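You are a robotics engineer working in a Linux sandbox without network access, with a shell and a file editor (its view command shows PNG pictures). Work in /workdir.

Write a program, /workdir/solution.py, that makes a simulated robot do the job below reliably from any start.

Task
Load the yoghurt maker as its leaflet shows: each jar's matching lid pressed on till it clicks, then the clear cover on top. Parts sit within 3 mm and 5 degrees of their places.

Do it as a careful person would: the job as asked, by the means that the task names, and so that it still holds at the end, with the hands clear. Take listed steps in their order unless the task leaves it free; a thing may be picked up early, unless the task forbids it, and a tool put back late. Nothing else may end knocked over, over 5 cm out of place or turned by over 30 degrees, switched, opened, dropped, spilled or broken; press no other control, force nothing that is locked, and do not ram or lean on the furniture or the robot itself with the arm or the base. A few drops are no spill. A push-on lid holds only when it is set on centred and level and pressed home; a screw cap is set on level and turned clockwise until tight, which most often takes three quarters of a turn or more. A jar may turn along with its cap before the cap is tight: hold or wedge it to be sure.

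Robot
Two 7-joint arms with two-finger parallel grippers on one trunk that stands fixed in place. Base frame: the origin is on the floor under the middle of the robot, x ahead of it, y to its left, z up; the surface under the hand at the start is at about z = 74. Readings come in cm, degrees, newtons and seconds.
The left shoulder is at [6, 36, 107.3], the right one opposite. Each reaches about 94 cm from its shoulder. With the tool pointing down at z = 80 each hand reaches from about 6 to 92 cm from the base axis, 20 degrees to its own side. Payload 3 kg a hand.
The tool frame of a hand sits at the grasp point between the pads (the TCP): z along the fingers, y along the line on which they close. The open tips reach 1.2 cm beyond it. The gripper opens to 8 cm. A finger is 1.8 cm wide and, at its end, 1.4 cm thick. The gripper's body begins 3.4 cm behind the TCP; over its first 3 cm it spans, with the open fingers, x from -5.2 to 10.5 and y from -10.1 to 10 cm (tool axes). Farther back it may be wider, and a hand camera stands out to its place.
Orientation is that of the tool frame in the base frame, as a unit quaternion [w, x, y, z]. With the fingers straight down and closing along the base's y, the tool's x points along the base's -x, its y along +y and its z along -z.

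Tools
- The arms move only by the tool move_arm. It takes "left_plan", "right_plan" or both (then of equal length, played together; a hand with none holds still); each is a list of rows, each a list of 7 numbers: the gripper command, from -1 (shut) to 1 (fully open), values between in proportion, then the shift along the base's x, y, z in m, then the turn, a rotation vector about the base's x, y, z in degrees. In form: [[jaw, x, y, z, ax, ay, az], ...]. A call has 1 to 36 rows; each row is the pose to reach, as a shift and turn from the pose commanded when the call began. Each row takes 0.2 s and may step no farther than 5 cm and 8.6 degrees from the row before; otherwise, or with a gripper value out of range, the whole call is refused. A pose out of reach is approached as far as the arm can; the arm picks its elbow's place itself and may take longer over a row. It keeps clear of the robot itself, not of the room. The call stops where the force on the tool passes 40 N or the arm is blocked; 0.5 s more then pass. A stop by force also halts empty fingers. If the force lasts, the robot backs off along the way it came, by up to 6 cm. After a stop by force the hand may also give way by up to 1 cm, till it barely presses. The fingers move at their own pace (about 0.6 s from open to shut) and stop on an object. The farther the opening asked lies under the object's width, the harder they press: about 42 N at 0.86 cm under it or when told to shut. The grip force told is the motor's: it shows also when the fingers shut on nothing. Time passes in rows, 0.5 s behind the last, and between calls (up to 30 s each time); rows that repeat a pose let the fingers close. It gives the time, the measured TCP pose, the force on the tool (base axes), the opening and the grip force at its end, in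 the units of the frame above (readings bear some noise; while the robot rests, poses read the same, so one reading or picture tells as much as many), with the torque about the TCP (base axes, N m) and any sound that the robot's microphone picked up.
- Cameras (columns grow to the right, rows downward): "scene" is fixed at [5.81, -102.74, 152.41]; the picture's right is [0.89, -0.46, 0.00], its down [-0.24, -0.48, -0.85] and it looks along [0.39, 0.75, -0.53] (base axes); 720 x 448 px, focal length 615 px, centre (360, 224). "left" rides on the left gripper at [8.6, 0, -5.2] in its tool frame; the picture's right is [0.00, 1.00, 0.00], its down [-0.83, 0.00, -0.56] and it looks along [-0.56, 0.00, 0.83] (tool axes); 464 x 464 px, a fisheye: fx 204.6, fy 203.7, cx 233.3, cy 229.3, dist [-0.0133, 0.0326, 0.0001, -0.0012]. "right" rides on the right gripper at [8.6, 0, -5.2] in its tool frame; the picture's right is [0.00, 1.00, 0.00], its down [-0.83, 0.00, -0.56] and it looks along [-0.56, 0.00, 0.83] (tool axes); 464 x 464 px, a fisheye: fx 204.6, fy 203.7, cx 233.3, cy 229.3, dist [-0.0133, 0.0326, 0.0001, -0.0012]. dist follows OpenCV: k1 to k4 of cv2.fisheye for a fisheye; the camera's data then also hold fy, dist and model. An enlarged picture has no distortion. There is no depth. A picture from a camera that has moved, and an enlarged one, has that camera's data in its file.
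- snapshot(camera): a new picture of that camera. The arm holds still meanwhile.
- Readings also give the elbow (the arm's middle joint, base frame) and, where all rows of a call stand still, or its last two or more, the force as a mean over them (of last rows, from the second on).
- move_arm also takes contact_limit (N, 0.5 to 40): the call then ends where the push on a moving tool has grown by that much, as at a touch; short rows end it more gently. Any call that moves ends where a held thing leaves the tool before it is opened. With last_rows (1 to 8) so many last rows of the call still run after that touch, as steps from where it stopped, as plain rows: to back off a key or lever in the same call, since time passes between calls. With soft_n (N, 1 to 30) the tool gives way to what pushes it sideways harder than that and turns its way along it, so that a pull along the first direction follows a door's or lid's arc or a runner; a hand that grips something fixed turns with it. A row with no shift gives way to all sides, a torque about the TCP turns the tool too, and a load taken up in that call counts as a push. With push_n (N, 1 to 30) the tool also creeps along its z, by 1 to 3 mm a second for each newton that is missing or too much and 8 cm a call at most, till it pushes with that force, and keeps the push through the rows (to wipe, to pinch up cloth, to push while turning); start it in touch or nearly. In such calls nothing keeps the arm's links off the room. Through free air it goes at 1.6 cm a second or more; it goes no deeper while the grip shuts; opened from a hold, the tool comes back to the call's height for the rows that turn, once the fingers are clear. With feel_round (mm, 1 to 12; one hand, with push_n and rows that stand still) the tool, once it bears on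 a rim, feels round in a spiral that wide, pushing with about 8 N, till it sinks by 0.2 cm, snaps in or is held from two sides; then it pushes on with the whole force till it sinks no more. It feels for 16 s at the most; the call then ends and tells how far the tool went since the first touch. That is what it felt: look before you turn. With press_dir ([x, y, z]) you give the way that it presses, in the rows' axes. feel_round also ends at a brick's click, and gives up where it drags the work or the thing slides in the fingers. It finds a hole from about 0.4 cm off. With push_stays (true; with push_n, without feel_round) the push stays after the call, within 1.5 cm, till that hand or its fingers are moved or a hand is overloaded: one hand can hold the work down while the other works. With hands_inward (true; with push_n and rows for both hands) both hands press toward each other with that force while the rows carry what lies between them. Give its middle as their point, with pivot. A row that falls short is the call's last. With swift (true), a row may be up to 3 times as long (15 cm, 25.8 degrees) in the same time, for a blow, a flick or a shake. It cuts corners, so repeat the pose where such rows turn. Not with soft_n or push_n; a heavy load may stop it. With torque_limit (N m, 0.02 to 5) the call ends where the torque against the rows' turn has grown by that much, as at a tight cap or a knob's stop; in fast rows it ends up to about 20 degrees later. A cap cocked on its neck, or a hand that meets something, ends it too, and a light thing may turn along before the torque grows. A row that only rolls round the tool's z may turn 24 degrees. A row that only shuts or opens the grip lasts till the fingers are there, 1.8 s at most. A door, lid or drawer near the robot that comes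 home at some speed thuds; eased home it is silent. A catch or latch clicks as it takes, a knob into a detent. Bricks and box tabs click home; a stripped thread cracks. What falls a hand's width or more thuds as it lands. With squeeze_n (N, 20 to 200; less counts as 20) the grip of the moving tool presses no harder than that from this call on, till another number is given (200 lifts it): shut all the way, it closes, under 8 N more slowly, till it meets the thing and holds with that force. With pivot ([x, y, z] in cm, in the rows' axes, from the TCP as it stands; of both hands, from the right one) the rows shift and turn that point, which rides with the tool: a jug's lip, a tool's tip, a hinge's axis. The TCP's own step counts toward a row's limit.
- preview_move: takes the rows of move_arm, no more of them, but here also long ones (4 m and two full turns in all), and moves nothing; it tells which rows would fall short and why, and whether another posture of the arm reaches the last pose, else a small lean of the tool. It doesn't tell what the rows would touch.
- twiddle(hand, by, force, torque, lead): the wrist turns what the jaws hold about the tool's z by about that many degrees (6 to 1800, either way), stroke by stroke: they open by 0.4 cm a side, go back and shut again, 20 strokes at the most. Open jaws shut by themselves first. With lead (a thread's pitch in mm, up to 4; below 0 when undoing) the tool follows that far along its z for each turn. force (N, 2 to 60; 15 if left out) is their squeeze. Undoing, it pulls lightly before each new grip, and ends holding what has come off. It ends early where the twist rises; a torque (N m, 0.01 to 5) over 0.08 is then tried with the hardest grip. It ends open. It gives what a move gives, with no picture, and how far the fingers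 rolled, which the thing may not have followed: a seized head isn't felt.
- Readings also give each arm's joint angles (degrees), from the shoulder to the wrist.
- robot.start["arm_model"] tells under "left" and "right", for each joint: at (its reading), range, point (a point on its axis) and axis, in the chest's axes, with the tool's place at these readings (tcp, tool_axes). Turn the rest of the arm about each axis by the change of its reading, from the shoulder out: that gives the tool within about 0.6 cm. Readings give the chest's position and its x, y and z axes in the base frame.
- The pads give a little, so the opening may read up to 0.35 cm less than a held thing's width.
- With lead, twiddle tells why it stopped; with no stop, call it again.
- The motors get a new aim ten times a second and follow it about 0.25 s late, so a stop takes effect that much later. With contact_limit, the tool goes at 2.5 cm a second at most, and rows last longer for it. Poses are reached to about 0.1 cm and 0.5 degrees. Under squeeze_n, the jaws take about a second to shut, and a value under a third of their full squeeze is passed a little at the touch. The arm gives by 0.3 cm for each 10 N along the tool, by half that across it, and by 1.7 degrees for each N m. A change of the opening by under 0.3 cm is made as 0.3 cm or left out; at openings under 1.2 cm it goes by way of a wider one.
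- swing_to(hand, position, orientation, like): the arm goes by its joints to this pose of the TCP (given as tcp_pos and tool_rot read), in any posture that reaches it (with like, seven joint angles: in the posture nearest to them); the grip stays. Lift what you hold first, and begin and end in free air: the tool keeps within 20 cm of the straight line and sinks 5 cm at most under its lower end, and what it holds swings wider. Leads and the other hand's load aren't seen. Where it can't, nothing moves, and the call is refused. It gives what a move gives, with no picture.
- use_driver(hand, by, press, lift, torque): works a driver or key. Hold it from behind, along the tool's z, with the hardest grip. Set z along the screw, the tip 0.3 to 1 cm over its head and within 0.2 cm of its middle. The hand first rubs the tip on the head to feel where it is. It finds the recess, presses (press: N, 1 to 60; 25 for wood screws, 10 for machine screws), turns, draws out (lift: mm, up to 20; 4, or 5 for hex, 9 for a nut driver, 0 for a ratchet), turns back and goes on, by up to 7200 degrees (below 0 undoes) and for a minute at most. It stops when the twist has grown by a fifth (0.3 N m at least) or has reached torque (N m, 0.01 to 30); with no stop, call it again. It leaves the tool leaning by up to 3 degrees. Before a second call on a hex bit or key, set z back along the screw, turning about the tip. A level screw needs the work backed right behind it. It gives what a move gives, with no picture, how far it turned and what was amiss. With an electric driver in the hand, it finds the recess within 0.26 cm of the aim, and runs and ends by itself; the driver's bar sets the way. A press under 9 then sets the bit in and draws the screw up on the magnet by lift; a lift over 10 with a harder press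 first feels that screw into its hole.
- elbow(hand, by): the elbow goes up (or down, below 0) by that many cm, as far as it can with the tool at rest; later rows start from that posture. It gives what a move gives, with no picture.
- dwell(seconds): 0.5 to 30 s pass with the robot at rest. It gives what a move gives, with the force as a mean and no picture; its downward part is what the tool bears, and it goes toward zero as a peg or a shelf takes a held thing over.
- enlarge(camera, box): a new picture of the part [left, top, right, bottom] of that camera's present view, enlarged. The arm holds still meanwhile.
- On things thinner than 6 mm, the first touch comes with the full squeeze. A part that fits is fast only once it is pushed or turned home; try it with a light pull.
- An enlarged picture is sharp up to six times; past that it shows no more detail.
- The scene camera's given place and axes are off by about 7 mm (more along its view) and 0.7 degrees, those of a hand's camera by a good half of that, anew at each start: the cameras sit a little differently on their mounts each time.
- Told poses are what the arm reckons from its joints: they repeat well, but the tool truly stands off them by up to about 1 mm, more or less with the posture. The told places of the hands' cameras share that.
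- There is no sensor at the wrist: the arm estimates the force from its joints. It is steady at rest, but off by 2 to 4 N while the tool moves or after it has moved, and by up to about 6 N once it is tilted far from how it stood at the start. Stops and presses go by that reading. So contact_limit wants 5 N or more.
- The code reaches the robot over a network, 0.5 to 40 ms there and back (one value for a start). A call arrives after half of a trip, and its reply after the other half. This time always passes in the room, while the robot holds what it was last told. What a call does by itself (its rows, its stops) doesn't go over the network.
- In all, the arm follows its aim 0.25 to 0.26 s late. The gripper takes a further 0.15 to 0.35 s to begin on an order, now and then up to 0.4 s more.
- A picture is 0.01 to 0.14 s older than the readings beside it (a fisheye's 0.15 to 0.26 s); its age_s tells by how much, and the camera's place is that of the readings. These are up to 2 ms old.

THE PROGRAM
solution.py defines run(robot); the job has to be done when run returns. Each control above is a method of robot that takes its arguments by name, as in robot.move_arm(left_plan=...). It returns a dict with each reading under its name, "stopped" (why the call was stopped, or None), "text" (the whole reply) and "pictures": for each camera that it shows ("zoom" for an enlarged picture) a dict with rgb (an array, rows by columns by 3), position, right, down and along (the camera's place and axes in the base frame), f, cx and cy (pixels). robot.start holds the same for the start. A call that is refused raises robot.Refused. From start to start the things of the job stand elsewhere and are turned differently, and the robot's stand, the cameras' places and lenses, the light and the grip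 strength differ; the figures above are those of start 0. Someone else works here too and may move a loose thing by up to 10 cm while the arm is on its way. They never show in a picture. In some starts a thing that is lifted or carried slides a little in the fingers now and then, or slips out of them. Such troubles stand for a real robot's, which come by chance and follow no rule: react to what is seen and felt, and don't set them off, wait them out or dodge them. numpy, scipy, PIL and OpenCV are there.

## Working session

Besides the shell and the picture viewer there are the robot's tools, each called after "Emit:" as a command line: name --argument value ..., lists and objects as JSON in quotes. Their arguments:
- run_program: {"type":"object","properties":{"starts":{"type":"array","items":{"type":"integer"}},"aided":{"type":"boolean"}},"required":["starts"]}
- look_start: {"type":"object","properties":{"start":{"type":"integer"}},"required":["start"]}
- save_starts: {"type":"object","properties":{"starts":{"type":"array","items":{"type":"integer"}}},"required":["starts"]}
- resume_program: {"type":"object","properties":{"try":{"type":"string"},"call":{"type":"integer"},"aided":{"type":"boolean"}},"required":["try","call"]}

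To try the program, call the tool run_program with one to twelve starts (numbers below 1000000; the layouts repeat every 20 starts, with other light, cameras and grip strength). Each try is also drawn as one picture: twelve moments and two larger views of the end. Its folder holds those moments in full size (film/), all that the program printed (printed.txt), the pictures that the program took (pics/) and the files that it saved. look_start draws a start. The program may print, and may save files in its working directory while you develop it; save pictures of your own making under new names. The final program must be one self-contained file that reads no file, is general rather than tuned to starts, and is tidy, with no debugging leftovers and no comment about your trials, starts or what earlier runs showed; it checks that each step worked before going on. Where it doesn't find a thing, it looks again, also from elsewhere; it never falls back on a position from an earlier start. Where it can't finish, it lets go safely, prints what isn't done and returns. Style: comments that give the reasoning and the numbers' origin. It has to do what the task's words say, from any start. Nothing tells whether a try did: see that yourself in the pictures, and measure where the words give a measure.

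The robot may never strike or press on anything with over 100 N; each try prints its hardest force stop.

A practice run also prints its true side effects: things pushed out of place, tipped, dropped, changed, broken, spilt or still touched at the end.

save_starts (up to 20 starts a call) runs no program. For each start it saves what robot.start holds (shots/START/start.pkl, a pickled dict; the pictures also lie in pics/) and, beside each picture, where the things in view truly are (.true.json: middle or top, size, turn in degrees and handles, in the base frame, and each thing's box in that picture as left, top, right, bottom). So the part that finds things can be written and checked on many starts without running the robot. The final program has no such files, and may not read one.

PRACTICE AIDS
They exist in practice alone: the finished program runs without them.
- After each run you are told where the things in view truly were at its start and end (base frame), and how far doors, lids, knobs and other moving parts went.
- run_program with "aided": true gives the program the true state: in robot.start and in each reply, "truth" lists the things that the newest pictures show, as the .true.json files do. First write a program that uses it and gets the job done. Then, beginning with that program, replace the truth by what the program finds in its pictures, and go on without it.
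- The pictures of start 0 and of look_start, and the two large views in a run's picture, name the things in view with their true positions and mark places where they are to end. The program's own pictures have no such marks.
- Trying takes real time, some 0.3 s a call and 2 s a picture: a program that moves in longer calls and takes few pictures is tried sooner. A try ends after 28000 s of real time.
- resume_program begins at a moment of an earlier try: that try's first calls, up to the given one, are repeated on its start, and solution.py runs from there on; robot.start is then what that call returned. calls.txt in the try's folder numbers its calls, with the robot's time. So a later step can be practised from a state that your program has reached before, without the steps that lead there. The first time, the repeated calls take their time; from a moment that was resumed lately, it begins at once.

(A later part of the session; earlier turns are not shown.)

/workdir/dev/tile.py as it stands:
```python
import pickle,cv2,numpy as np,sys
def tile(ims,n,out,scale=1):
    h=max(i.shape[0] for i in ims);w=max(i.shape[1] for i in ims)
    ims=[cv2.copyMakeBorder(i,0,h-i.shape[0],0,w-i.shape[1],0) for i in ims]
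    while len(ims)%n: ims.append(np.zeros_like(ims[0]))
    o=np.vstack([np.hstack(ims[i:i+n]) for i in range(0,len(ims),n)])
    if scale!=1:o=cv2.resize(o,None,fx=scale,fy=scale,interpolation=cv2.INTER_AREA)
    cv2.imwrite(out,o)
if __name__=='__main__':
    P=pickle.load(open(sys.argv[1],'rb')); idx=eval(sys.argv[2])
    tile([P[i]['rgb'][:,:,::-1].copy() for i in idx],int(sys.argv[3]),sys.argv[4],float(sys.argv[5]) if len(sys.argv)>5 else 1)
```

```bash
cd /workdir && cat src/60_arm.py src/70_plan.py
```

```text
# ---------------------------------------------------------------- the arms

DOWN = np.diag([-1.0, 1.0, -1.0])       # fingers down, camera toward the robot
OPEN = 8.0
FULL_STRETCH, EASY_STRETCH = 70.5, 67.0  # shoulder to wrist; the two links add up to 71.9


class Setback(Exception):
    """A step didn't work. The job looks at the table again and goes on from what it sees."""


def pointing(yaw, tilt=0.0, roll=0.0):
    """A tool orientation; a positive tilt swings the fingers away from the camera's side."""
    return Rotation.from_euler("ZYX", [yaw, -tilt, roll], degrees=True).as_matrix() @ DOWN


def rotvec(rot):
    return Rotation.from_matrix(rot).as_rotvec(degrees=True)


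class Arm:
    """One arm with its gripper and camera. Both arms share `readings`, the newest reply."""

    def __init__(self, robot, side, readings):
        self.robot, self.side, self.readings = robot, side, readings
        self.sign = 1 if side == "left" else -1
        self.jaw = OPEN
        self.calibration = Calibration()
        self.first_pose = self.tool
        self.first_view = View(robot.start["pictures"][side], self.calibration, self.rot)
        model = robot.start["arm_model"][side]
        self.shoulder = np.add(robot.start["chest position"], model["point"][0])
        self.parking = self.shoulder + [42, 2 * self.sign, 8]       # with the elbow over the shoulder
        self.mid_roll = float(np.mean(model["range"][6]))
        wrist = np.subtract(model["point"][5], model["tcp"])
        self.wrist_back = abs(wrist @ model["axis"][6])
        self.wrist_aside = np.sqrt(wrist @ wrist - self.wrist_back ** 2)

    @property
    def pos(self):
        return np.array(self.readings[f"{self.side}_tcp_pos"], float)

    @property
    def rot(self):
        return Rotation.from_quat(np.roll(self.readings[f"{self.side}_tool_rot"], -1)).as_matrix()

    @property
    def tool(self):
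        return Thing("tool", self.pos, self.rot)

    @property
    def gap(self):
        return self.readings[f"{self.side}_finger_gap"]

    def posture(self, pos, rot):
        """For tool poses: the wrist's centre, its distance from the shoulder, and the last
        joint's angle. Toward full stretch the wrist's offset points at the shoulder."""
        x, z = rot[..., 0], rot[..., 2]
        back = pos - self.wrist_back * z
        inward = self.shoulder - back
        inward = unit(inward - (inward * z).sum(-1, keepdims=True) * z)
        wrist = back + self.wrist_aside * inward
        roll = np.degrees(np.arctan2((np.cross(x, inward) * z).sum(-1), (x * inward).sum(-1)))
        return wrist, np.linalg.norm(wrist - self.shoulder, axis=-1), self.mid_roll + wrap(roll - self.mid_roll)

    def way(self, start, end, shares):
        """Poses along the straight line, turning the way round that the last joint allows."""
        angles = []
        for pos, rot in (start, end):
            yaw, pitch, roll = Rotation.from_matrix(rot @ DOWN).as_euler("ZYX", degrees=True)
            middle = heading(pos - self.shoulder) + self.mid_roll
            angles.append(np.array([middle + wrap(yaw - middle), -pitch, roll]))
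        return [(start[0] + s * (end[0] - start[0]), pointing(*(angles[0] + s * (angles[1] - angles[0]))))
                for s in shares]

    def rows(self, poses, origin):
        return {f"{self.side}_plan": [[float(v) for v in (self.jaw / 4 - 1, *(pos - origin[0]) / 100,
                                                          *rotvec(rot @ origin[1].T))] for pos, rot in poses]}

    def follow(self, poses, **options):
        """Play the poses as rows, 36 to a call. Rows count from the commanded pose, which in
        free air is within 0.1 cm of the measured one."""
        origin = self.pos, self.rot
        for i in range(0, len(poses), 36):
            reply = self.robot.move_arm(**self.rows(poses[i:i + 36], origin), **options)
            self.readings.update(reply)
            origin = poses[i:i + 36][-1]
            if reply["stopped"]:
                break
        return reply

    def can_pass(self, poses):
        """Ask the robot whether the arm gets through these poses, one after the other."""
        poses = [(self.pos, self.rot)] + list(poses)
        path = [p for a, b in zip(poses, poses[1:]) for p in self.way(a, b, (1 / 3, 2 / 3, 1))]
        try:
            return "would fall short" not in self.robot.preview_move(**self.rows(path, poses[0]))["text"]
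        except self.robot.Refused:
            return False

    def move(self, pos, rot=None):
        """Go through free air with a soft start and stop, and come to rest for a picture."""
        start, end = (self.pos, self.rot), (np.asarray(pos, float), self.rot if rot is None else rot)
        rots = np.array([r for _, r in self.way(start, end, np.linspace(0, 1, 9))])
        swing = 8 * np.linalg.norm(rotvec(rots[1:] @ rots[:-1].transpose(0, 2, 1)), axis=1).max()
        # The middle rows are 1.5 times the mean; a row may take 5 cm and 8.6 degrees.
        count = int(1.5 * max(np.linalg.norm(end[0] - start[0]) / 4.5, swing / 8.0)) + 1
        s = np.arange(1, count + 1) / count
        reply = self.follow(self.way(start, end, [*(s * s * (3 - 2 * s)), 1, 1]))
        if reply["stopped"]:
            raise Setback(reply["stopped"])

    def settle(self, pos, rot):
        """Move, and once more if the measured place is off by more than the joints' play."""
        self.move(pos, rot)
        if np.linalg.norm(self.pos - pos) > 0.07:
            self.move(pos, rot)
        if np.linalg.norm(self.pos - pos) > 0.3:
            raise Setback(f"the {self.side} hand falls short of its aim")

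    def creep(self, shift, step, limit):
        """Go straight in short rows until the push has grown by `limit`."""
        count = int(np.linalg.norm(shift) / step) + 1
        return self.follow([(self.pos + shift * (i + 1) / count, self.rot) for i in range(count)],
                           contact_limit=limit)

    def set_jaw(self, opening):
        self.jaw = min(opening, OPEN)
        self.follow([(self.pos, self.rot)] * 3)

    def look(self, at=None, span=None):
        """The whole picture, or a close-up that is `span` cm wide at the point `at`."""
        if at is None:
            picture = self.robot.snapshot(camera=self.side)["pictures"][self.side]
        else:       # the camera rides with the tool, so its first view tells where the point shows
            point, size = self.first_pose.at(self.tool.local(at)), len(self.first_view.rgb)
            half = np.clip(span / 2 * self.first_view.pixels_per_cm(point), size / 12, size / 3)
            middle = np.clip(self.first_view.project(point), half, size - half)
            box = [int(v) for v in (*(middle - half), *(middle + half))]
            picture = self.robot.enlarge(camera=self.side, box=box)["pictures"]["zoom"]
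        return View(picture, self.calibration, self.rot, self.gap)

    def untwist(self):
        """Rows let the first and third joints drift against each other, which in time swings
        the elbow far out to the side. Undo that where the hand is, in free air."""
        q = self.readings[f"{self.side}_joint angles"]
        if abs(q[2]) > 15:
            wrist, _, roll = self.posture(self.pos, self.rot)
            like = [-heading(wrist - self.shoulder), q[1], 0.0, q[3], q[4], q[5], float(roll)]
            with suppress(self.robot.Refused):
                self.readings.update(self.robot.swing_to(
                    hand=self.side, position=self.pos.tolist(), like=like,
                    orientation=self.readings[f"{self.side}_tool_rot"]))

    def aim_camera(self, eye, yaw, tilt):
        """Bring the camera to `eye`, or as near as the arm gets without stretching or folding up."""
        rot = pointing(yaw, tilt)
        pos = eye - rot @ CAMERA
        for _ in range(4):
            stretch = self.posture(pos, rot)[1]
            pos = pos + unit((self.shoulder - pos) * [1, 1, 0]) * (stretch - np.clip(stretch, 30, EASY_STRETCH))
        self.untwist()
        self.move(pos, rot)

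    def park(self):
        if np.linalg.norm(self.pos - self.parking) > 2:
            self.move(self.parking, DOWN)
            self.untwist()


# ---------------------------------------------------------------- planning grips

TIP, FINGER_HALF = 1.2, 0.9                         # as given
WIDTH = {"jar": 2 * JAR_R, "lid": 2 * LID_R, "cover": 2 * KNOB_R}
PLAY = 1.3                                          # the jaws open this much wider than the part
# At these heights of the TCP a held part passes 3 cm over the lidded jars.
CARRY_Z = {kind: TABLE_Z + BOARD + z for kind, z in (("jar", 16.0), ("lid", 14.0), ("cover", 18.7))}
REGRIP_COST = 12.0


def hand_shape(opening):
    """Points on the fingers, and on the body, its side box and the camera (tool's frame)."""
    half = opening / 2
    finger = np.vstack([grid([-FINGER_HALF, 0, FINGER_HALF], [half, half + 1.4], [TIP]),
                        grid([-1, 1], [half, half + 1.9], [-1.0]), grid([-1, 1], [half + 2.7], [-2.6])])
    camera = [(x, y, z) for x, z in ((5.0, -7.0), (7.6, -5.9), (9.6, -4.5), (11.0, -6.5)) for y in (-1.3, 1.3)]
    body = np.vstack([grid([-2.1, 0, 2.1], np.linspace(-10.1, 10.1, 13), [-3.4]),
                      grid([-3.2, 3.2], np.linspace(-10.1, 10.1, 9), [-6.4, -10.0]),
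                      grid([-2.8, -5.2], [-1.5, 1.5], [-5.3, -9.0]), camera])
    return np.vstack([finger, finger * [1, -1, 1]]), body


def fingertip(rot):
    """The place on the fingers' ends (tool's frame) that is lowest at this orientation."""
    return np.array([-FINGER_HALF * np.clip(2 * rot[2, 0] * np.sign(-rot[2, 2]), -1, 1), 0, TIP])


def grip(kind, tilt):
    """The tool's pose in a part's frame, gripping across it, tilted about the closing line."""
    rot = pointing(0, tilt)
    cos, sin = -rot[2, 2], abs(rot[2, 0])
    if kind == "jar":
        # Near the end that faces the hand, and no deeper than leaves 0.5 cm to the hand's body.
        up = 1.1 * np.clip(2.5 * cos, -1, 1)
        back = max(0.0, (JAR_H / 2 - abs(up)) * abs(cos) + JAR_R * sin - 2.9)
        return (JAR_H / 2 + up) * UP - back * rot[:, 2], rot
    # Lid and knob are low: the fingers' lowest edge stays 0.3 cm over what they stand on.
    tip = fingertip(rot)
    z = 0.3 + (FINGER_HALF - abs(tip[0])) * sin
    z = COVER_H + z if kind == "cover" else z if cos > 0 else LID_H - z
    return z * UP - rot @ tip, rot


def raised(pos, kind):
    return np.where(UP > 0, np.maximum(CARRY_Z[kind], pos + 3), pos)


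def crowding(room, least, ample):
    return np.where(room < least, np.inf, 3 * np.maximum((ample - room) / (ample - least), 0) ** 2)


class Grips:
    """All the ways to have a hand on a part at one place, rated for each arm.

    `cost` is indexed by arm, by hold (what stays the same while the part is carried)
    and by spin (what a round part leaves free at each place)."""

    def __init__(self, part, arms, others):
        self.part, spins = part, np.array([about_z(a) for a in range(0, 360, 10)])
        if part.kind == "cover":
            frame, tilts = part.rot, range(-40, 41, 5)
        else:
            frame, tilts = upright_to(part.axis) @ about_z(heading(part.axis)), range(-180, 180, 5)
        local = [grip(part.kind, tilt) for tilt in tilts]
        shape = (-1, 1) if part.kind == "cover" else (-1, len(spins))
        self.pos = np.array([part.pos + frame @ spins @ pos for pos, _ in local]).reshape(*shape, 3)
        self.rot = np.array([frame @ spins @ rot for _, rot in local]).reshape(*shape, 3, 3)
        self.cost = np.full((len(arms), *self.pos.shape[:2]), np.inf)
        # The hand comes straight down, so its closing line has to be about level.
        usable = (self.rot[..., 2, 2] < -0.48) & (np.abs(self.rot[..., 2, 1]) < 0.2)
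        pos, rot = self.pos[usable], self.rot[usable]
        cost = 8 * (1 + rot[:, 2, 2]) + 100 * rot[:, 2, 1] ** 2
        fingers, body = (pos[:, None] + points @ rot.transpose(0, 2, 1) for points in hand_shape(WIDTH[part.kind] + PLAY))
        cost += crowding(distance(part, body).min(1), 0.2, 0.3)
        for thing in others:
            if distance(thing, part.middle) < 16:
                cost += crowding(distance(thing, fingers).min(1), 0.1, 0.3 if thing.kind == "board" else 0.8)
                cost += crowding(distance(thing, body).min(1), 0.4, 1.8)
        for i, arm in enumerate(arms):
            wrist, stretch, roll = arm.posture(pos, rot)
            stretch = np.maximum(stretch, arm.posture(raised(pos, part.kind), rot)[1])
            joints = np.stack([wrist, pos - arm.wrist_back * rot[..., 2]])      # housings, 6.5 cm in radius
            self.cost[i, usable] = (
                cost + (roll / 110) ** 2 + crowding(164 - np.abs(roll - arm.mid_roll), 12, 30)
                + crowding(FULL_STRETCH - stretch, 0, 4.5) + crowding(stretch, 24, 34)
                + crowding(np.linalg.norm((pos - arms[1 - i].parking)[:, :2], axis=1), 15, 24)
                + crowding(np.min([distance(t, joints) for t in others], (0, 1)), 7.5, 10))

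    def pose(self, arm, hold):
        spin = self.cost[arm, hold].argmin()
        return self.pos[hold, spin], self.rot[hold, spin]


@dataclass(eq=False)
class Carry:
    """One arm takes `part` at the tool pose `pick` and leaves it as `goal` at the pose `put`."""
    arm: Arm
    part: Thing
    goal: Thing
    pick: tuple
    put: tuple
    cost: float

    def waypoints(self):
        over_pick, over_put = ((raised(pos, self.part.kind), rot) for pos, rot in (self.pick, self.put))
        return [over_pick, self.pick, over_pick, over_put, self.put]


def plan_carries(part, goal, stops, arms, others):
    """The first carries of the cheapest ways to the goal, the best one first.

    Where no single hold serves at both ends, as for a tipped jar or a part that only
    the other arm reaches, the way leads over one or two of the `stops`."""
    places = [Grips(t, arms, others) for t in [part, goal] + stops]
    holds = np.array([p.cost.min(2) for p in places])
    hop = (holds[:, None] + holds).min((2, 3)) + REGRIP_COST
    onward = np.where(np.arange(len(places)) == 1, 0.0, np.inf)
    for _ in range(2):
        onward[2:] = (hop + onward).min(1)[2:]
    total = holds[0] + holds + onward[:, None, None]
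    carries = []
    for best in np.argsort(total, axis=None)[:25]:
        place, i, hold = np.unravel_index(best, total.shape)
        if np.isinf(total[place, i, hold]):
            break
        carries.append(Carry(arms[i], part, places[place].part, places[0].pose(i, hold),
                             places[place].pose(i, hold), total[place, i, hold]))
    return carries


def free_stops(part, board, others):
    """Poses in which the part could wait on the board: at a few roomy spots,
    standing and, if it is tipped now, lying in eight directions."""
    spots = on_ground(board.at(area(0 * UP, np.subtract(BOARD_HALF, 6), 1.5)), board)
    room = np.min([distance(t, spots + 0.5 * UP) for t in others if t is not board], 0)
    worth = np.where(room > 4.5, np.minimum(room, 11) - np.abs(spots[:, 1]) / 10 - spots[:, 0] / 10, -np.inf)
    stops = []
    for _ in range(3):
        if np.isinf(worth.max()):
            break
        spot = spots[worth.argmax()]
        worth[np.linalg.norm(spots - spot, axis=1) < 12] = -np.inf
        stops.append(replace(part, pos=spot, rot=np.eye(3)))
        for yaw in range(0, 360, 45) if part.lean > 40 else ():
            rot = about_z(yaw) @ turn([0, 90, 0])
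            stops.append(replace(part, pos=spot + WIDTH[part.kind] / 2 * UP - MIDDLE[part.kind] * rot[:, 2], rot=rot))
    return stops
```

```bash
cd /workdir && cat src/80_handle.py src/90_job.py; cat dev/debug.py
```

```text
# ---------------------------------------------------------------- handling one part

def look_closely(arm, part, yaw, board):
    """The part's pose from two close-ups, just before it is gripped."""
    height, span = (22, 32) if part.kind == "cover" else (20, 12)
    views = []
    for side in (-1, 1):
        eye = part.middle * [1, 1, 0] + about_z(yaw) @ [-8, 6 * side, 0] + (TABLE_Z + BOARD + height) * UP
        arm.aim_camera(eye, yaw, 0)
        views.append(arm.look(part.middle, span))
    if not coloured(part.colour or "blue", part.middle[None], views)[0]:
        raise Setback(f"the {part.name} isn't where it was")
    level = about_z(heading(part.rot[:, 0]))
    standing = fit_standing(replace(part, pos=on_ground(part.middle, board), rot=level), views, 0.25)
    free = refine(part, views, 0.2, 3)
    if part.kind != "cover" and max(standing.score, free.score) < 0.9 * USUAL_SCORE[part.kind]:
        near = part.middle + grid(*[[-1.1, 0, 1.1]] * 3)
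        free = best_of([free, replace(hunt(part.kind, near, views), colour=part.colour)], -1)
    # A free fit always gains a little, but is less sure than one that stands on the known level.
    seen = standing if standing.score > free.score - 0.08 else free
    if seen.score < LEAST_SCORE[part.kind]:
        raise Setback(f"the {part.name} isn't where it was")
    return seen


class Hold:
    """A part in the fingers. `held` is its pose in the tool's frame."""

    def __init__(self, arm, part):
        self.arm, self.part = arm, part
        held = arm.tool.inverse().carry(part)
        self.held = replace(held, pos=held.pos - held.middle * [0, 1, 0])       # the jaws centre it

    @property
    def now(self):
        return self.arm.tool.carry(self.held)

    def firm(self):
        return abs(self.arm.gap - WIDTH[self.part.kind] + 0.1) < 0.45

    def measure(self):
        """See how the part sits in the fingers; it may have slid or swivelled between the pads."""
        if not self.firm():
            raise Setback(f"the {self.part.name} slipped out")
        guess, tool, fits = self.now, self.arm.tool, []
        views = [self.arm.look(guess.middle, 10)] + ([self.arm.look()] if guess.kind == "cover" else [])
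        for doubt in (0.1, 0.3, 0.8):
            fits.append(refine(guess, views, [doubt, 0.12, doubt], [1.5, 15 * doubt, 1.5], tool.rot, rounds=14))
            if fits[-1].score > 0.9 * USUAL_SCORE[guess.kind]:
                break
        self.held = tool.inverse().carry(best_of(fits, -1))

    def tool_for(self, goal):
        """The tool's pose that brings the part to the goal, turning as little as it can."""
        axis, rot = self.now.axis, self.arm.rot
        if self.part.kind == "cover":
            rot = goal.rot @ self.held.rot.T
        elif angle_between(axis, goal.axis) > 1.5:      # less is within the fit's scatter
            rot = turn(unit(np.cross(axis, goal.axis)) * angle_between(axis, goal.axis)) @ rot
        return goal.pos - rot @ self.held.pos, rot

    def lower(self, goal, above):
        """Let the part down from `above` its goal until it touches. Returns how high it stopped."""
        pos, rot = self.tool_for(goal)
        self.arm.move(raised(pos, self.part.kind), rot)
        self.arm.settle(pos + above * UP, rot)
        self.arm.creep(-(above + 1.0) * UP, 0.15, SEATING)
        return self.height_over(goal)

    def feel_in(self, goal):
        """Search in a small spiral under a light push, for a part that has stopped on an edge."""
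        self.arm.follow([(self.arm.pos, self.arm.rot)] * 2, push_n=9, feel_round=3, press_dir=[0, 0, -1])
        return self.height_over(goal)

    def height_over(self, goal):
        if not self.firm():
            raise Setback(f"the {self.part.name} slipped out")
        return self.now.middle[2] - goal.middle[2]

    def release(self):
        self.arm.set_jaw(WIDTH[self.part.kind] + PLAY)
        self.arm.move(raised(self.arm.pos, self.part.kind))


SEATING = 12.0      # enough to slide a part down a chamfer
TOUCH = 8.0         # twice the force reading's error while the arm moves


def take(carry):
    """Come down round the part, grip it and lift it."""
    arm, part, (pos, rot) = carry.arm, carry.part, carry.pick
    arm.jaw = WIDTH[part.kind] + PLAY
    arm.move(raised(pos, part.kind), rot)
    above = {"jar": 5.0, "lid": 2.5, "cover": 3.0}[part.kind]       # the fingertips are still over the part
    arm.settle(pos + above * UP, rot)
    arm.creep(pos - arm.pos, 0.35, TOUCH)
    if arm.pos[2] > pos[2] + 0.4:
        raise Setback(f"the hand met something on its way down to the {part.name}")
    arm.set_jaw(0)
    hold = Hold(arm, part)
    if not hold.firm():
        hold.release()
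        raise Setback(f"the fingers missed the {part.name}")
    return hold


def press(arm, lid):
    """Press the lid's middle with the shut fingertips. Returns whether it clicked."""
    pos = lid.at(LID_H * UP) - arm.rot @ fingertip(arm.rot)
    arm.set_jaw(0)
    for force in (28, 38):      # a click takes up to about 25 N
        arm.move(pos + 0.6 * UP)
        clicked = heard_click(arm.creep(-3.0 * UP, 0.1, force))
        if clicked:
            break
    arm.move(raised(pos, "lid"))
    return clicked


def heard_click(reply):
    sounds = reply["text"].partition("heard")[2]
    return "snap" in sounds or "click" in sounds


# ---------------------------------------------------------------- the job

# Camera stations of the left hand (the right one mirrors them): the place from the
# maker's foot, yaw and tilt. Together they show all of the board from three sides.
OVERVIEW = [((-24, 22, 30), 20, -12), ((-12, 32, 33), 0, -12), ((-1, 24, 29), -40, -5),
            ((-11, 11, 33), 0, -12), ((-19, 2, 30), 0, 20)]
ELSEWHERE = [((-30, 6, 26), 0, -15), ((-20, 36, 24), -30, -10), ((-4, 34, 24), -20, 5), ((2, 10, 26), 20, 10)]
# Widely different yaws part a camera's own errors from the maker's place.
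ROUND_MAKER = [((-6, 13, 25), -70, -10), ((-6, 0, 30), 0, -12), ((-9, -10, 25), 60, 0)]
MAX_SETBACKS = 14


class Job:
    def __init__(self, robot):
        self.robot = robot
        readings = dict(robot.start)
        self.arms = [Arm(robot, side, readings) for side in HANDS]
        self.maker = self.board = self.leaflet = None
        self.colours = None         # for each well, from the leaflet
        self.loose = []             # the parts that are not in their places
        self.placed = set()         # (kind, well); the cover counts as well 0's
        self.clicked = set()        # wells
        self.hold = None

    # ---- what belongs where

    def goal(self, kind, well):
        if kind == "cover":
            return Thing(kind, self.maker.at(DECK * UP), self.maker.rot)
        return Thing(kind, well_floor(self.maker, well) + (kind == "lid") * LID_SEAT * UP, np.eye(3),
                     self.colours[well])

    def open_places(self):
        """In the leaflet's order: all jars, all lids, the cover. The far wells come first,
        as a hand that leans out to them needs the room over the near ones."""
        wells = sorted(range(6), key=lambda well: -well_floor(self.maker, well)[0])
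        places = [(kind, well) for kind in ("jar", "lid") for well in wells] + [("cover", 0)]
        return [place for place in places if place not in self.placed]

    def load(self):
        return [self.goal(*place) for place in self.placed]

    def things(self):
        return [self.board, self.maker, self.leaflet] + self.load() + self.loose

    def missing(self):
        wanted = Counter((kind, self.goal(kind, well).colour) for kind, well in self.open_places())
        return list((wanted - Counter((part.kind, part.colour) for part in self.loose)).elements())

    # ---- looking

    def use(self, arm):
        for other in self.arms:
            if other is not arm:
                other.park()

    def tour(self, stations, middle, span=None):
        views = []
        for arm in self.arms:
            self.use(arm)
            arm.jaw = OPEN
            for (x, y, z), yaw, tilt in stations:
                arm.aim_camera(middle + [x, arm.sign * y, z], arm.sign * yaw, tilt)
                views.append(arm.look(middle + DECK * UP, span) if span else arm.look())
        return views

    def refit_maker(self, maker, views, **options):
        empty = [well for well in range(6) if ("jar", well) not in self.placed]
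        parts = [t for t in self.load() + self.loose + ([self.hold.now] if self.hold else []) if t.kind != "cover"]
        return fit_maker(maker, views, empty, parts, **options)

    def get_bearings(self):
        """Find the maker, calibrate the hands' cameras on it, and read the leaflet."""
        views = [arm.first_view for arm in self.arms] + [View(self.robot.start["pictures"]["scene"], Calibration())]
        rough = find_maker(views)
        views = []
        for stations in (OVERVIEW, ELSEWHERE):
            views += self.tour(stations, rough.pos if rough else (self.arms[0].shoulder[0] + 55, 0, TABLE_Z) * np.ones(3))
            rough = find_maker(views)
            if rough is None:
                continue
            close = self.tour(ROUND_MAKER, rough.pos, 28)
            maker = fit_maker(rough, close, mounts=[arm.calibration.mount for arm in self.arms],
                              reaches=(1.2, 0.8, 0.5, 0.3, 0.15, 0.12))
            self.maker = face_label(maker, views + close) if maker.score > 0.5 else None
            if self.maker is None:
                continue
            learn_casts(self.maker, close)
            self.board, self.leaflet = find_board(self.maker, views), find_leaflet(self.maker, views)
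            self.colours = self.board and self.leaflet and read_leaflet(self.leaflet, views)
            if self.colours:
                return views
        return None

    def is_there(self, kind, well, views):
        goal = self.goal(kind, well)
        if kind == "jar":
            goal = replace(goal, kind="seated jar")
        seen = fit_standing(goal, views, 0.2)
        top = seen.at({"jar": 4.4, "lid": LID_H, "cover": KNOB_TOP}[kind] * UP)
        return (seen.score > 0.72 * USUAL_SCORE[seen.kind] and np.linalg.norm(seen.pos - goal.pos) < 0.6
                and coloured(goal.colour or "blue", top[None], views)[0])

    def take_stock(self, views):
        """Find all loose parts anew; for what is missing, look from elsewhere too."""
        self.loose = []
        for again in (False, True):
            if again:
                views = views + self.tour(ELSEWHERE, self.maker.pos)
            if ("cover", "") in self.missing():
                self.loose += filter(None, [find_cover(self.maker, self.board, views)])
            self.loose += find_parts([m for m in self.missing() if m[0] != "cover"], self.things(), self.board, views)
            if not self.missing():
                break

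    def survey(self):
        """After a surprise nothing is taken for granted, not even the maker's place."""
        views = self.tour(OVERVIEW, self.maker.pos)
        self.loose = []
        close = self.tour(ROUND_MAKER[1:], self.maker.pos, 30)
        maker = self.refit_maker(self.maker, close)
        if maker.score > 0.4:
            self.maker = maker
        for kind, well in self.open_places():       # a part that fell may have fallen home
            if (kind == "jar" or ("jar", well) in self.placed) and self.is_there(kind, well, close):
                self.placed.add((kind, well))
        self.take_stock(views)

    # ---- moving parts

    def plan(self, part, place, arms):
        """The best first carry toward the place that the robot confirms it can reach."""
        others, goal = [t for t in self.things() if t is not part], self.goal(*place)
        carries = plan_carries(part, goal, [], self.arms, others)
        if part.kind == "cover":    # it fits either way round
            carries += plan_carries(part, replace(goal, rot=about_z(180) @ goal.rot), [], self.arms, others)
        elif not carries or carries[0].cost > REGRIP_COST:
            carries = plan_carries(part, goal, free_stops(part, self.board, others), self.arms, others)
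        carries.sort(key=lambda c: c.cost + 3 * (c.arm not in arms))
        return carries

    def confirmed(self, carries):
        for carry in carries:
            self.use(carry.arm)
            if carry.arm.can_pass(carry.waypoints()):
                return carry
        raise Setback("no part that is due can be gripped and brought to its place")

    def choose(self):
        """The next part and its place. Tipped parts wait until the board has room."""
        places = self.open_places()
        options = [(carries[0].cost + 3 * rank, place, carries) for rank, place in enumerate(places)
                   for part in self.loose if place[0] == places[0][0] and part.name == self.goal(*place).name
                   for carries in [self.plan(part, place, self.arms)] if carries]
        if not options:
            raise Setback(f"no {places[0][0]} that is due was found where it can be gripped")
        _, place, carries = min(options, key=lambda option: option[0])
        return place, self.confirmed(carries)

    def aim(self, place, goal):
        """The goal as the carrying hand's own camera sees it, so that its errors cancel."""
        kind, well = place
        arm = self.hold.arm
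        if kind == "lid":
            jar = replace(self.goal("jar", well), kind="seated jar")
            seen = fit_standing(jar, [arm.look(goal.pos, 9)], 0.2)
            shift, found = seen.pos - jar.pos, seen.score > LEAST_SCORE[seen.kind]
        else:
            seen = self.refit_maker(self.maker, [arm.look(goal.pos, 15) if kind == "jar" else arm.look()],
                                    reaches=(0.4, 0.2, 0.12))
            shift, found = seen.at(self.maker.local(goal.pos)) - goal.pos, seen.score > 0.25
        if not found or np.linalg.norm(shift) > 0.6:
            raise Setback(f"the place for the {goal.name} isn't where it was")
        return replace(goal, pos=goal.pos + shift)

    def seat(self, place, goal):
        """Set the held part into its place. It meets an edge, if any, this high over it:"""
        edge = {"jar": DECK - WELL_FLOOR, "lid": JAR_H - LID_SEAT, "cover": MAKER_H - DECK}[goal.kind]
        hold = self.hold
        for _ in range(3):
            hold.measure()
            aim = self.aim(place, goal)
            if hold.lower(aim, edge + 0.9) < 0.45 * edge or hold.feel_in(aim) < 0.45 * edge:
                return aim
            hold.arm.move(raised(hold.arm.pos, goal.kind))
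        raise Setback(f"the {goal.name} doesn't go home")

    def let_go(self):
        hold, self.hold = self.hold, None
        hold.release()

    def step(self):
        """Move one part: into its place, or to a stop on the way there."""
        place, carry = self.choose()
        part = look_closely(carry.arm, carry.part, heading(np.cross(carry.pick[1][:, 1], UP)), self.board)
        self.loose[self.loose.index(carry.part)] = part
        carry = self.confirmed(self.plan(part, place, [carry.arm]))
        arm, goal = carry.arm, carry.goal
        self.hold = take(carry)
        self.loose.remove(part)
        for pose in carry.waypoints()[2:4]:
            arm.move(*pose)
        if np.linalg.norm(goal.pos - self.goal(*place).pos) > 1:
            self.hold.measure()
            self.hold.lower(goal, 1.5)
            self.let_go()
            self.loose.append(goal)
            return
        goal = self.seat(place, goal)
        self.let_go()
        if not self.is_there(*place, [arm.look() if goal.kind == "cover" else arm.look(goal.middle, 10)]):
            raise Setback(f"the {goal.name} isn't seen in its place")
        self.placed.add(place)
        if goal.kind == "lid":
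            if press(arm, goal):
                self.clicked.add(place[1])
            else:
                print("no click")

    def make_safe(self):
        """Put back what is still held, and lift both hands clear."""
        if self.hold is not None:
            try:
                self.hold.arm.move(raised(self.hold.arm.pos, self.hold.part.kind))
                self.hold.measure()
                self.hold.lower(self.hold.part, 2.0)
            except Setback as why:
                print(why)
            self.let_go()
        for arm in self.arms:
            if arm.pos[2] < CARRY_Z["cover"]:
                arm.move(raised(arm.pos, "cover"))

    def work(self):
        views = self.get_bearings()
        if views is None:
            return
        self.take_stock(views)
        setbacks = 0
        while self.open_places() and setbacks < MAX_SETBACKS:
            try:
                self.step()
            except (Setback, self.robot.Refused) as why:
                print(f"Looking again: {why}")
                setbacks += 1
                self.make_safe()
                self.survey()

    def report(self):
        if not self.colours:
            return "Nothing is done: the yoghurt maker, its board or its leaflet wasn't found."
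        undone = [f"the {self.goal(*place).name} isn't in its place" for place in self.open_places()]
        undone += [f"a {self.colours[well]} lid hasn't clicked" for kind, well in self.placed
                   if kind == "lid" and well not in self.clicked]
        return "Not done: " + "; ".join(undone) if undone else "Done: six jars, six clicked lids and the cover."


def run(robot):
    job = Job(robot)
    job.work()
    job.make_safe()
    job.use(None)
    print(job.report())


# ======================= development logging (not part of the final program)
import pickle as _pk, time as _tm, traceback as _tb
np.set_printoptions(precision=2, suppress=True, linewidth=200)
_P=[]; _L=[]; _N=[0]; _S={}
def _f(x):
    if isinstance(x,Thing): return f"<{x.name} {x.pos} lean {x.lean:.1f} yaw {heading(x.rot[:,0]):.1f} s{x.score:.2f}>"
    if isinstance(x,Carry):
        e=lambda r:(Rotation.from_matrix(r@DOWN).as_euler('ZYX',degrees=True)*[1,-1,1]).round()
        return f"<carry {x.arm.side} {x.part.name} {x.pick[0]} {e(x.pick[1])} -> {x.put[0]} {e(x.put[1])} c{x.cost:.1f}>"
    if isinstance(x,Hold): return f"<hold {_f(x.held)} gap {x.arm.gap} F{x.arm.readings[x.arm.side+'_gripper_force']}>"
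    if isinstance(x,(list,tuple)): return '['+', '.join(_f(y) for y in x if not isinstance(y,View))+']'
    if isinstance(x,float): return f'{x:.2f}'
    return str(x)
def _log(*a): _L.append(f"c{_N[0]} p{len(_P)} t{_S.get('t',0):.0f} "+' '.join(_f(x) for x in a))
def _spy(owner,name,extra=None):
    fn=owner[name] if isinstance(owner,dict) else getattr(owner,name)
    def w(*a,**k):
        r=fn(*a,**k); _log(name,r,*(extra(*a,**k) if extra else ())); return r
    owner.__setitem__(name,w) if isinstance(owner,dict) else setattr(owner,name,w)
_g=globals()
for _n in ('look_closely','take','press','fit_maker','find_board','find_leaflet','read_leaflet','hunt'):
    if _n in _g: _spy(_g,_n)
for _n in ('confirmed','aim','is_there'): _spy(Job,_n)
_spy(Job,'take_stock',lambda s,*a:[s.loose,'missing',s.missing()])
_spy(Hold,'measure',lambda s:[s.held,s.now,s.arm.gap])
_ut=Arm.untwist
def _unt(s):
    q,p=s.readings[s.side+'_joint angles'],s.pos; _ut(s)
    if abs(q[2])>15: _log('  untwist',s.side,np.round(q),np.round(s.readings[s.side+'_joint angles']),s.pos-p)
Arm.untwist=_unt
for _n in('lower','feel_in'): _spy(Hold,_n,lambda s,*a,**k:[s.now,s.arm.pos,s.arm.gap])
_fs=fit_standing
def fit_standing(t,views,sh):
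    r=_fs(t,views,sh)
    if len(views)<=2: _log('  standing',r)
    return r
_look=Arm.look
def _lk(s,*a,**k):
    v=_look(s,*a,**k); p={k:x for k,x in v.pic.items() if k!='rgb'}
    p['jpg']=cv2.imencode('.jpg',v.pic['rgb'][...,::-1],[cv2.IMWRITE_JPEG_QUALITY,96,cv2.IMWRITE_JPEG_SAMPLING_FACTOR,cv2.IMWRITE_JPEG_SAMPLING_FACTOR_444])[1]
    _P.append(dict(pic=p,tool=v.tool,gap=v.gap,hand=s.side,tag=f'c{_N[0]}',tcp=s.pos)); return v
Arm.look=_lk
_print=print
def print(*a): _log('PRINT',*a); _print(f'c{_N[0]}',*[str(x)[:150] for x in a])
class _Robot:
    def __init__(s,r): s._r=r; s.start=r.start; s.Refused=r.Refused
    def __getattr__(s,n):
        def call(**k):
            r=getattr(s._r,n)(**k); _N[0]+=1; _S['t']=r.get('time_s',_S.get('t',0)); _S['elbow']=max(_S.get('elbow',0),r.get('left_elbow',[0,0])[1])
            if r.get('stopped') or 'heard' in r['text'] or 'feel_round' in k or 'short' in r['text']:
                _log('  reply',n,(r.get('stopped') or '')[:90],[x[:200] for x in r['text'].split('\n') if any(w in x for w in('heard','felt','feel','short','first touch'))])
            for t in r.get('truth') or []:
                key=(t['name'],tuple(t.get('centre',())),t.get('tilt'))
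                if key not in _S and any(w in t['name'] for w in('jar','cover','yoghurt maker')): _S[key]=1; _log('  TRUTH',t['name'],t.get('centre'),t.get('yaw'),t.get('tilt'))
            return r
        return call
_run=run; _ji=Job.__init__
def _jinit(s,r): _ji(s,r); _S['job']=s
Job.__init__=_jinit
def run(robot):
    try: _run(_Robot(robot))
    except Exception: _log(_tb.format_exc()); _print(_tb.format_exc()[-700:])
    finally:
        j=_S['job']; _log('cpu',_tm.process_time(),'elbow',_S['elbow'])
        open('log.txt','w').write('\n'.join(_L)+'\n'); _pk.dump(_P[:280],open('pics.pkl','wb'))
        _pk.dump(({a.side:(a.calibration.mount,a.calibration.cast) for a in j.arms},[(t.kind,t.pos,t.rot) for t in(j.maker,j.board,j.leaflet) if t]),open('cal.pkl','wb'))
```

```bash
cd /workdir; cat dev/lib.py dev/show.py dev/ed.py; ls -la runs/013_start14
```

```text
import glob,pickle,time,sys,json,os
sys.path.insert(0,'/workdir/dev')
for _f in sorted(glob.glob('/workdir/src/*.py')): exec(compile(open(_f).read(),_f,'exec'))
from tile import tile
np.set_printoptions(precision=2,suppress=True,linewidth=170)
def load(run):
    P=pickle.load(open(run+'/pics.pkl','rb')); m={k:Calibration() for k in('left','right','scene')}; V=[]
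    for p in P:
        if 'state' in p:
            st=p['state']; d={h:np.linalg.norm(p['position']-st[h+'_tcp_pos']) for h in HANDS}; h=min(d,key=d.get)
            if d[h]>15: v=View(p,m['scene']); h='scene'
            else:
                q=st[h+'_tool_rot']; v=View(p,m[h],Rotation.from_quat([*q[1:],q[0]]).as_matrix(),st[h+'_finger_gap']); v.tcp=np.array(st[h+'_tcp_pos'])
        else:
            h=p['hand']
            if 'jpg' in p['pic']: p['pic']['rgb']=cv2.imdecode(p['pic']['jpg'],1)[...,::-1]
            v=View(p['pic'],m[h],p['tool'],p['gap'])
        v.hand=h; v.tag=p['tag']; V.append(v)
    return V,m
def dots(im,uv,col,s=1,r=12):
    for u in uv.reshape(-1,2):
        if np.all(np.abs(u)<5000): cv2.circle(im,(int(round((u[0]*s+(s-1)/2)*16)),int(round((u[1]*s+(s-1)/2)*16))),r,col,-1,cv2.LINE_AA,4)
def bgr(v,s=1,g=1): return cv2.resize(np.clip(v.rgb[:,:,::-1]*g,0,255).astype(np.uint8),None,fx=s,fy=s)
def truth(s):
    T={}
    for f in glob.glob(f'/workdir/shots/{s%20}/pics/*.true.json'):
        for t in json.load(open(f))['things']:
            if 'centre' in t: T[(t['name'],tuple(t['centre']))]=t
    return list(T.values())
def overlay(v,things,s=1,g=1.3,col=(0,0,255)):
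    im=bgr(v,s,g)
    for t in things:
        if t.kind=='maker': dots(im,v.project(t.at(maker_outline(t.local(v.eye),range(6))[0])),col,s); continue
        p,_,w=outline(t.kind,t.pos[None].astype(np.float32),t.rot[None].astype(np.float32),v.eye,0.3 if not v.fisheye else .6)
        p=p[w>0]; dots(im,v.project(p[v.sees(p)]),col,s)
    return im
def load_cal(s):
    C=pickle.load(open('dev/cal2.pkl','rb'))
    run=f'runs/009_start{s}' if s<20 else 'runs/010_start27'
    V,m=load(run)
    for h in HANDS: m[h].mount[:],m[h].cast[:]=C[s][0][h]
    return V,[v for v in V if v.tag in('sv','wide')],[Thing(*t) for t in C[s][1]],truth(s)
def tname(T,j):
    d,t=min(((np.linalg.norm(np.array(t['centre'])-j.middle),t['name']) for t in T))
    return (t[0]+('L' if 'lid' in t else 'J')+f'{d:.1f}') if d<4 and 'jar' in t else '--'
def crop(v,p,cm=6,size=170,things=()):
    u=v.project(np.array(p,float)); k=size/2/(cm*v.pixels_per_cm(np.array(p)))
    im=cv2.warpAffine(bgr(v,1,1.2),np.array([[k,0,size/2-k*u[0]],[0,k,size/2-k*u[1]]]),(size,size),flags=cv2.INTER_CUBIC)
    for t in things:
        q,_,w=outline(t.kind,t.pos[None].astype(np.float32),t.rot[None].astype(np.float32),v.eye,.5); q=q[w>0]; dots(im,(v.project(q[v.sees(q)])-u)*k+size/2,(0,0,255),1,10)
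    return im
def load_run(run):
    run=sorted(glob.glob(f'/workdir/runs/*{run}'))[-1]; V,m=load(run); c,th=pickle.load(open(run+'/cal.pkl','rb'))
    for h in HANDS: m[h].mount[:],m[h].cast[:]=c[h]
    for v,p in zip(V,pickle.load(open(run+'/pics.pkl','rb'))): v.T=Thing('tool',p['tcp'],p['tool'])
    return V,m,[Thing(*t) for t in th]
from lib import *
V,m,F=load_run(sys.argv[1]); I=eval(sys.argv[2]); n=int(sys.argv[3]) if len(sys.argv)>3 else 3
tile([bgr(V[i],min(1,3/n),1.2) for i in I],n,'dev/a.png')
def sub(p,a,b):
    s=open(p).read(); assert a in s,(p,a); open(p,'w').write(s.replace(a,b))
def between(p,a,b,new):
    s=open(p).read(); i=s.index(a); j=s.index(b,i) if b else len(s); open(p,'w').write(s[:i]+new+s[j:])
total 9624
drwxr-xr-x  4 agent agent    4096 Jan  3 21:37 .
drwxr-xr-x 19 agent agent    4096 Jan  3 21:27 ..
-rw-r--r--  1 agent agent     901 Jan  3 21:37 cal.pkl
-rw-r--r--  1 agent agent    6639 Jan  1  1970 calls.txt
drwxr-xr-x  2 agent agent    4096 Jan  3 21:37 film
-rw-r--r--  1 agent agent 1641653 Jan  1  1970 film.png
-rw-r--r--  1 agent agent   21770 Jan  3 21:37 log.txt
drwxr-xr-x  2 agent agent   12288 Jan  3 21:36 pics
-rw-r--r--  1 agent agent 8071424 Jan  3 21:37 pics.pkl
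-rw-r--r--  1 agent agent     266 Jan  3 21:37 printed.txt
-rw-r--r--  1 agent agent   69805 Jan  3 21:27 solution.py
```

```bash
cd /workdir && grep -n "c8[0-9] \|c9[0-5] " runs/013_start14/log.txt | sed 's/  */ /g' | cut -c1-200; sed -n 80,96p runs/013_start14/calls.txt | cut -c1-160; grep "lid" runs/013_start14/log.txt | grep -v "TRUTH\|take_stock" | sed 's/  */ /g' | cut -c1-200
```

```text
64:c81 p26 t153 standing <pink seated jar [67.4 8.95 77.41] lean 0.0 yaw 0.0 s0.69>
65:c81 p26 t153 is_there True
66:c82 p26 t153 confirmed <carry left white jar [56.91 40.85 79.4 ] [10. -0. 0.] -> [66.97 16.45 81.61] [-50. -0. 0.] c0.6>
67:c86 p28 t159 standing <white jar [56.83 40.86 75.2 ] lean 0.0 yaw 0.0 s0.58>
68:c86 p28 t159 look_closely <white jar [56.83 40.86 75.2 ] lean 0.0 yaw 0.0 s0.58>
69:c87 p28 t159 confirmed <carry left white jar [56.83 40.86 79.4 ] [10. -0. 0.] -> [66.97 16.45 81.61] [-50. -0. 0.] c0.6>
70:c89 p28 t163 TRUTH white yoghurt jar [51.70, 39.20, 78.30] 21.00 0
71:c93 p28 t172 PRINT Looking again: the fingers missed the white jar
80 152.9 s move_arm
81 153.0 s enlarge
82 154.1 s preview_move
83 157.4 s move_arm
84 157.4 s enlarge
85 159.4 s move_arm
86 159.4 s enlarge
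87 159.7 s preview_move
88 161.2 s move_arm
89 162.8 s move_arm
90 166.3 s move_arm
91 168.2 s move_arm
92 170.0 s move_arm
93 171.7 s move_arm
94 173.1 s move_arm
95 175.0 s move_arm
96 175.1 s snapshot
c213 p62 t380 confirmed <carry right green lid [47.49 1.82 76.7 ] [30. -0. 0.] -> [67.84 1.48 84.01] [40. -0. 0.] c0.0>
c217 p64 t386 standing <green lid [47.51 1.78 75.2 ] lean 0.0 yaw 0.0 s0.58>
c217 p64 t386 hunt <lid [47.51 1.81 75.2 ] lean 2.0 yaw -44.2 s0.66>
c217 p64 t386 look_closely <green lid [47.51 1.78 75.2 ] lean 0.0 yaw 0.0 s0.58>
c218 p64 t386 confirmed <carry right green lid [47.51 1.78 76.7 ] [30. -0. 0.] -> [67.84 1.48 84.01] [40. -0. 0.] c0.0>
c222 p64 t394 take <hold <green lid [-0.01 -0. 1.46] lean 179.6 yaw -150.3 s0.58> gap 5.5 F36.1>
c225 p65 t398 measure None <green lid [-0.14 -0.01 1.6 ] lean 178.3 yaw -150.3 s0.71> <green lid [67.91 1.47 87.53] lean 1.5 yaw 10.1 s0.71> 5.50
c226 p66 t398 aim <green lid [67.93 1.58 82.51] lean 0.0 yaw 0.0 s0.00>
c230 p66 t406 lower 0.01 <green lid [67.99 1.64 82.52] lean 0.3 yaw 10.1 s0.71> [67.9 1.59 84.13] 5.50
c233 p67 t409 standing <green lid [67.88 1.55 82.51] lean 0.0 yaw 0.0 s0.67>
c239 p67 t424 confirmed <carry left pink lid [41.03 8.98 76.7 ] [-40. -0. 0.] -> [67.41 8.96 84.01] [-40. -0. 0.] c0.0>
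c244 p69 t432 standing <pink lid [41.06 8.81 75.2 ] lean 0.0 yaw 0.0 s0.66>
c244 p69 t432 hunt <lid [41.07 8.84 75.19] lean 1.7 yaw -32.8 s0.70>
c244 p69 t432 look_closely <pink lid [41.06 8.81 75.2 ] lean 0.0 yaw 0.0 s0.66>
c245 p69 t432 confirmed <carry left pink lid [41.06 8.81 76.7 ] [-40. -0. 0.] -> [67.41 8.96 84.01] [-40. -0. 0.] c0.0>
c249 p69 t439 take <hold <pink lid [-0.04 -0. 1.52] lean 179.9 yaw 140.2 s0.66> gap 5.5 F35.9>
c252 p70 t444 measure None <pink lid [-0.07 0.05 1.68] lean 178.7 yaw 140.3 s0.65> <pink lid [67.53 8.96 87.5 ] lean 1.0 yaw -0.6 s0.65> 5.50
c253 p71 t444 aim <pink lid [67.42 8.98 82.51] lean 0.0 yaw 0.0 s0.00>
c256 p71 t451 lower -0.02 <pink lid [67.49 8.94 82.49] lean 1.0 yaw -0.6 s0.65> [67.41 8.94 84.17] 5.50
c259 p72 t454 standing <pink lid [67.44 9.06 82.51] lean 0.0 yaw 0.0 s0.60>
c264 p72 t465 confirmed <carry left white lid [42.24 -7.02 76.7 ] [-50. -0. 0.] -> [66.99 16.45 84.01] [-40. -0. 0.] c0.1>
c269 p74 t472 standing <white lid [42.37 -7.17 75.2 ] lean 0.0 yaw 0.0 s0.64>
c269 p74 t472 hunt <lid [42.41 -7.18 75.17] lean 1.6 yaw -8.4 s0.69>
c269 p74 t472 look_closely <white lid [42.37 -7.17 75.2 ] lean 0.0 yaw 0.0 s0.64>
c270 p74 t472 confirmed <carry left white lid [42.37 -7.17 76.7 ] [-50. -0. 0.] -> [66.99 16.45 84.01] [-40. -0. 0.] c0.1>
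c274 p74 t479 take <hold <white lid [-0.02 0. 1.51] lean 179.9 yaw 129.8 s0.64> gap 5.49 F36.3>
c277 p75 t484 measure None <white lid [-0.06 0.09 1.6 ] lean 178.3 yaw 130.1 s0.59> <white lid [67.09 16.46 87.55] lean 1.7 yaw 10.0 s0.59> 5.49
c278 p76 t484 aim <white lid [67.08 16.53 82.51] lean 0.0 yaw 0.0 s0.00>
c281 p76 t492 lower 0.04 <white lid [67.15 16.52 82.55] lean 0.3 yaw 10.0 s0.59> [67.08 16.49 84.16] 5.49
c284 p77 t495 standing <white lid [67.04 16.55 82.51] lean 0.0 yaw 0.0 s0.54>
c284 p77 t495 PRINT Looking again: the white lid isn't seen in its place
c323 p91 t565 PRINT Not done: the green lid isn't in its place; the pink lid isn't in its place; the white lid isn't in its place; the cover isn't in its place; a white lid hasn't clicked
```

```bash
cd /workdir && python3 -B dev/show.py 013_start14 "[62,63,64,66,67,69,71,74,76]" 3
```

```text
(no output)
```

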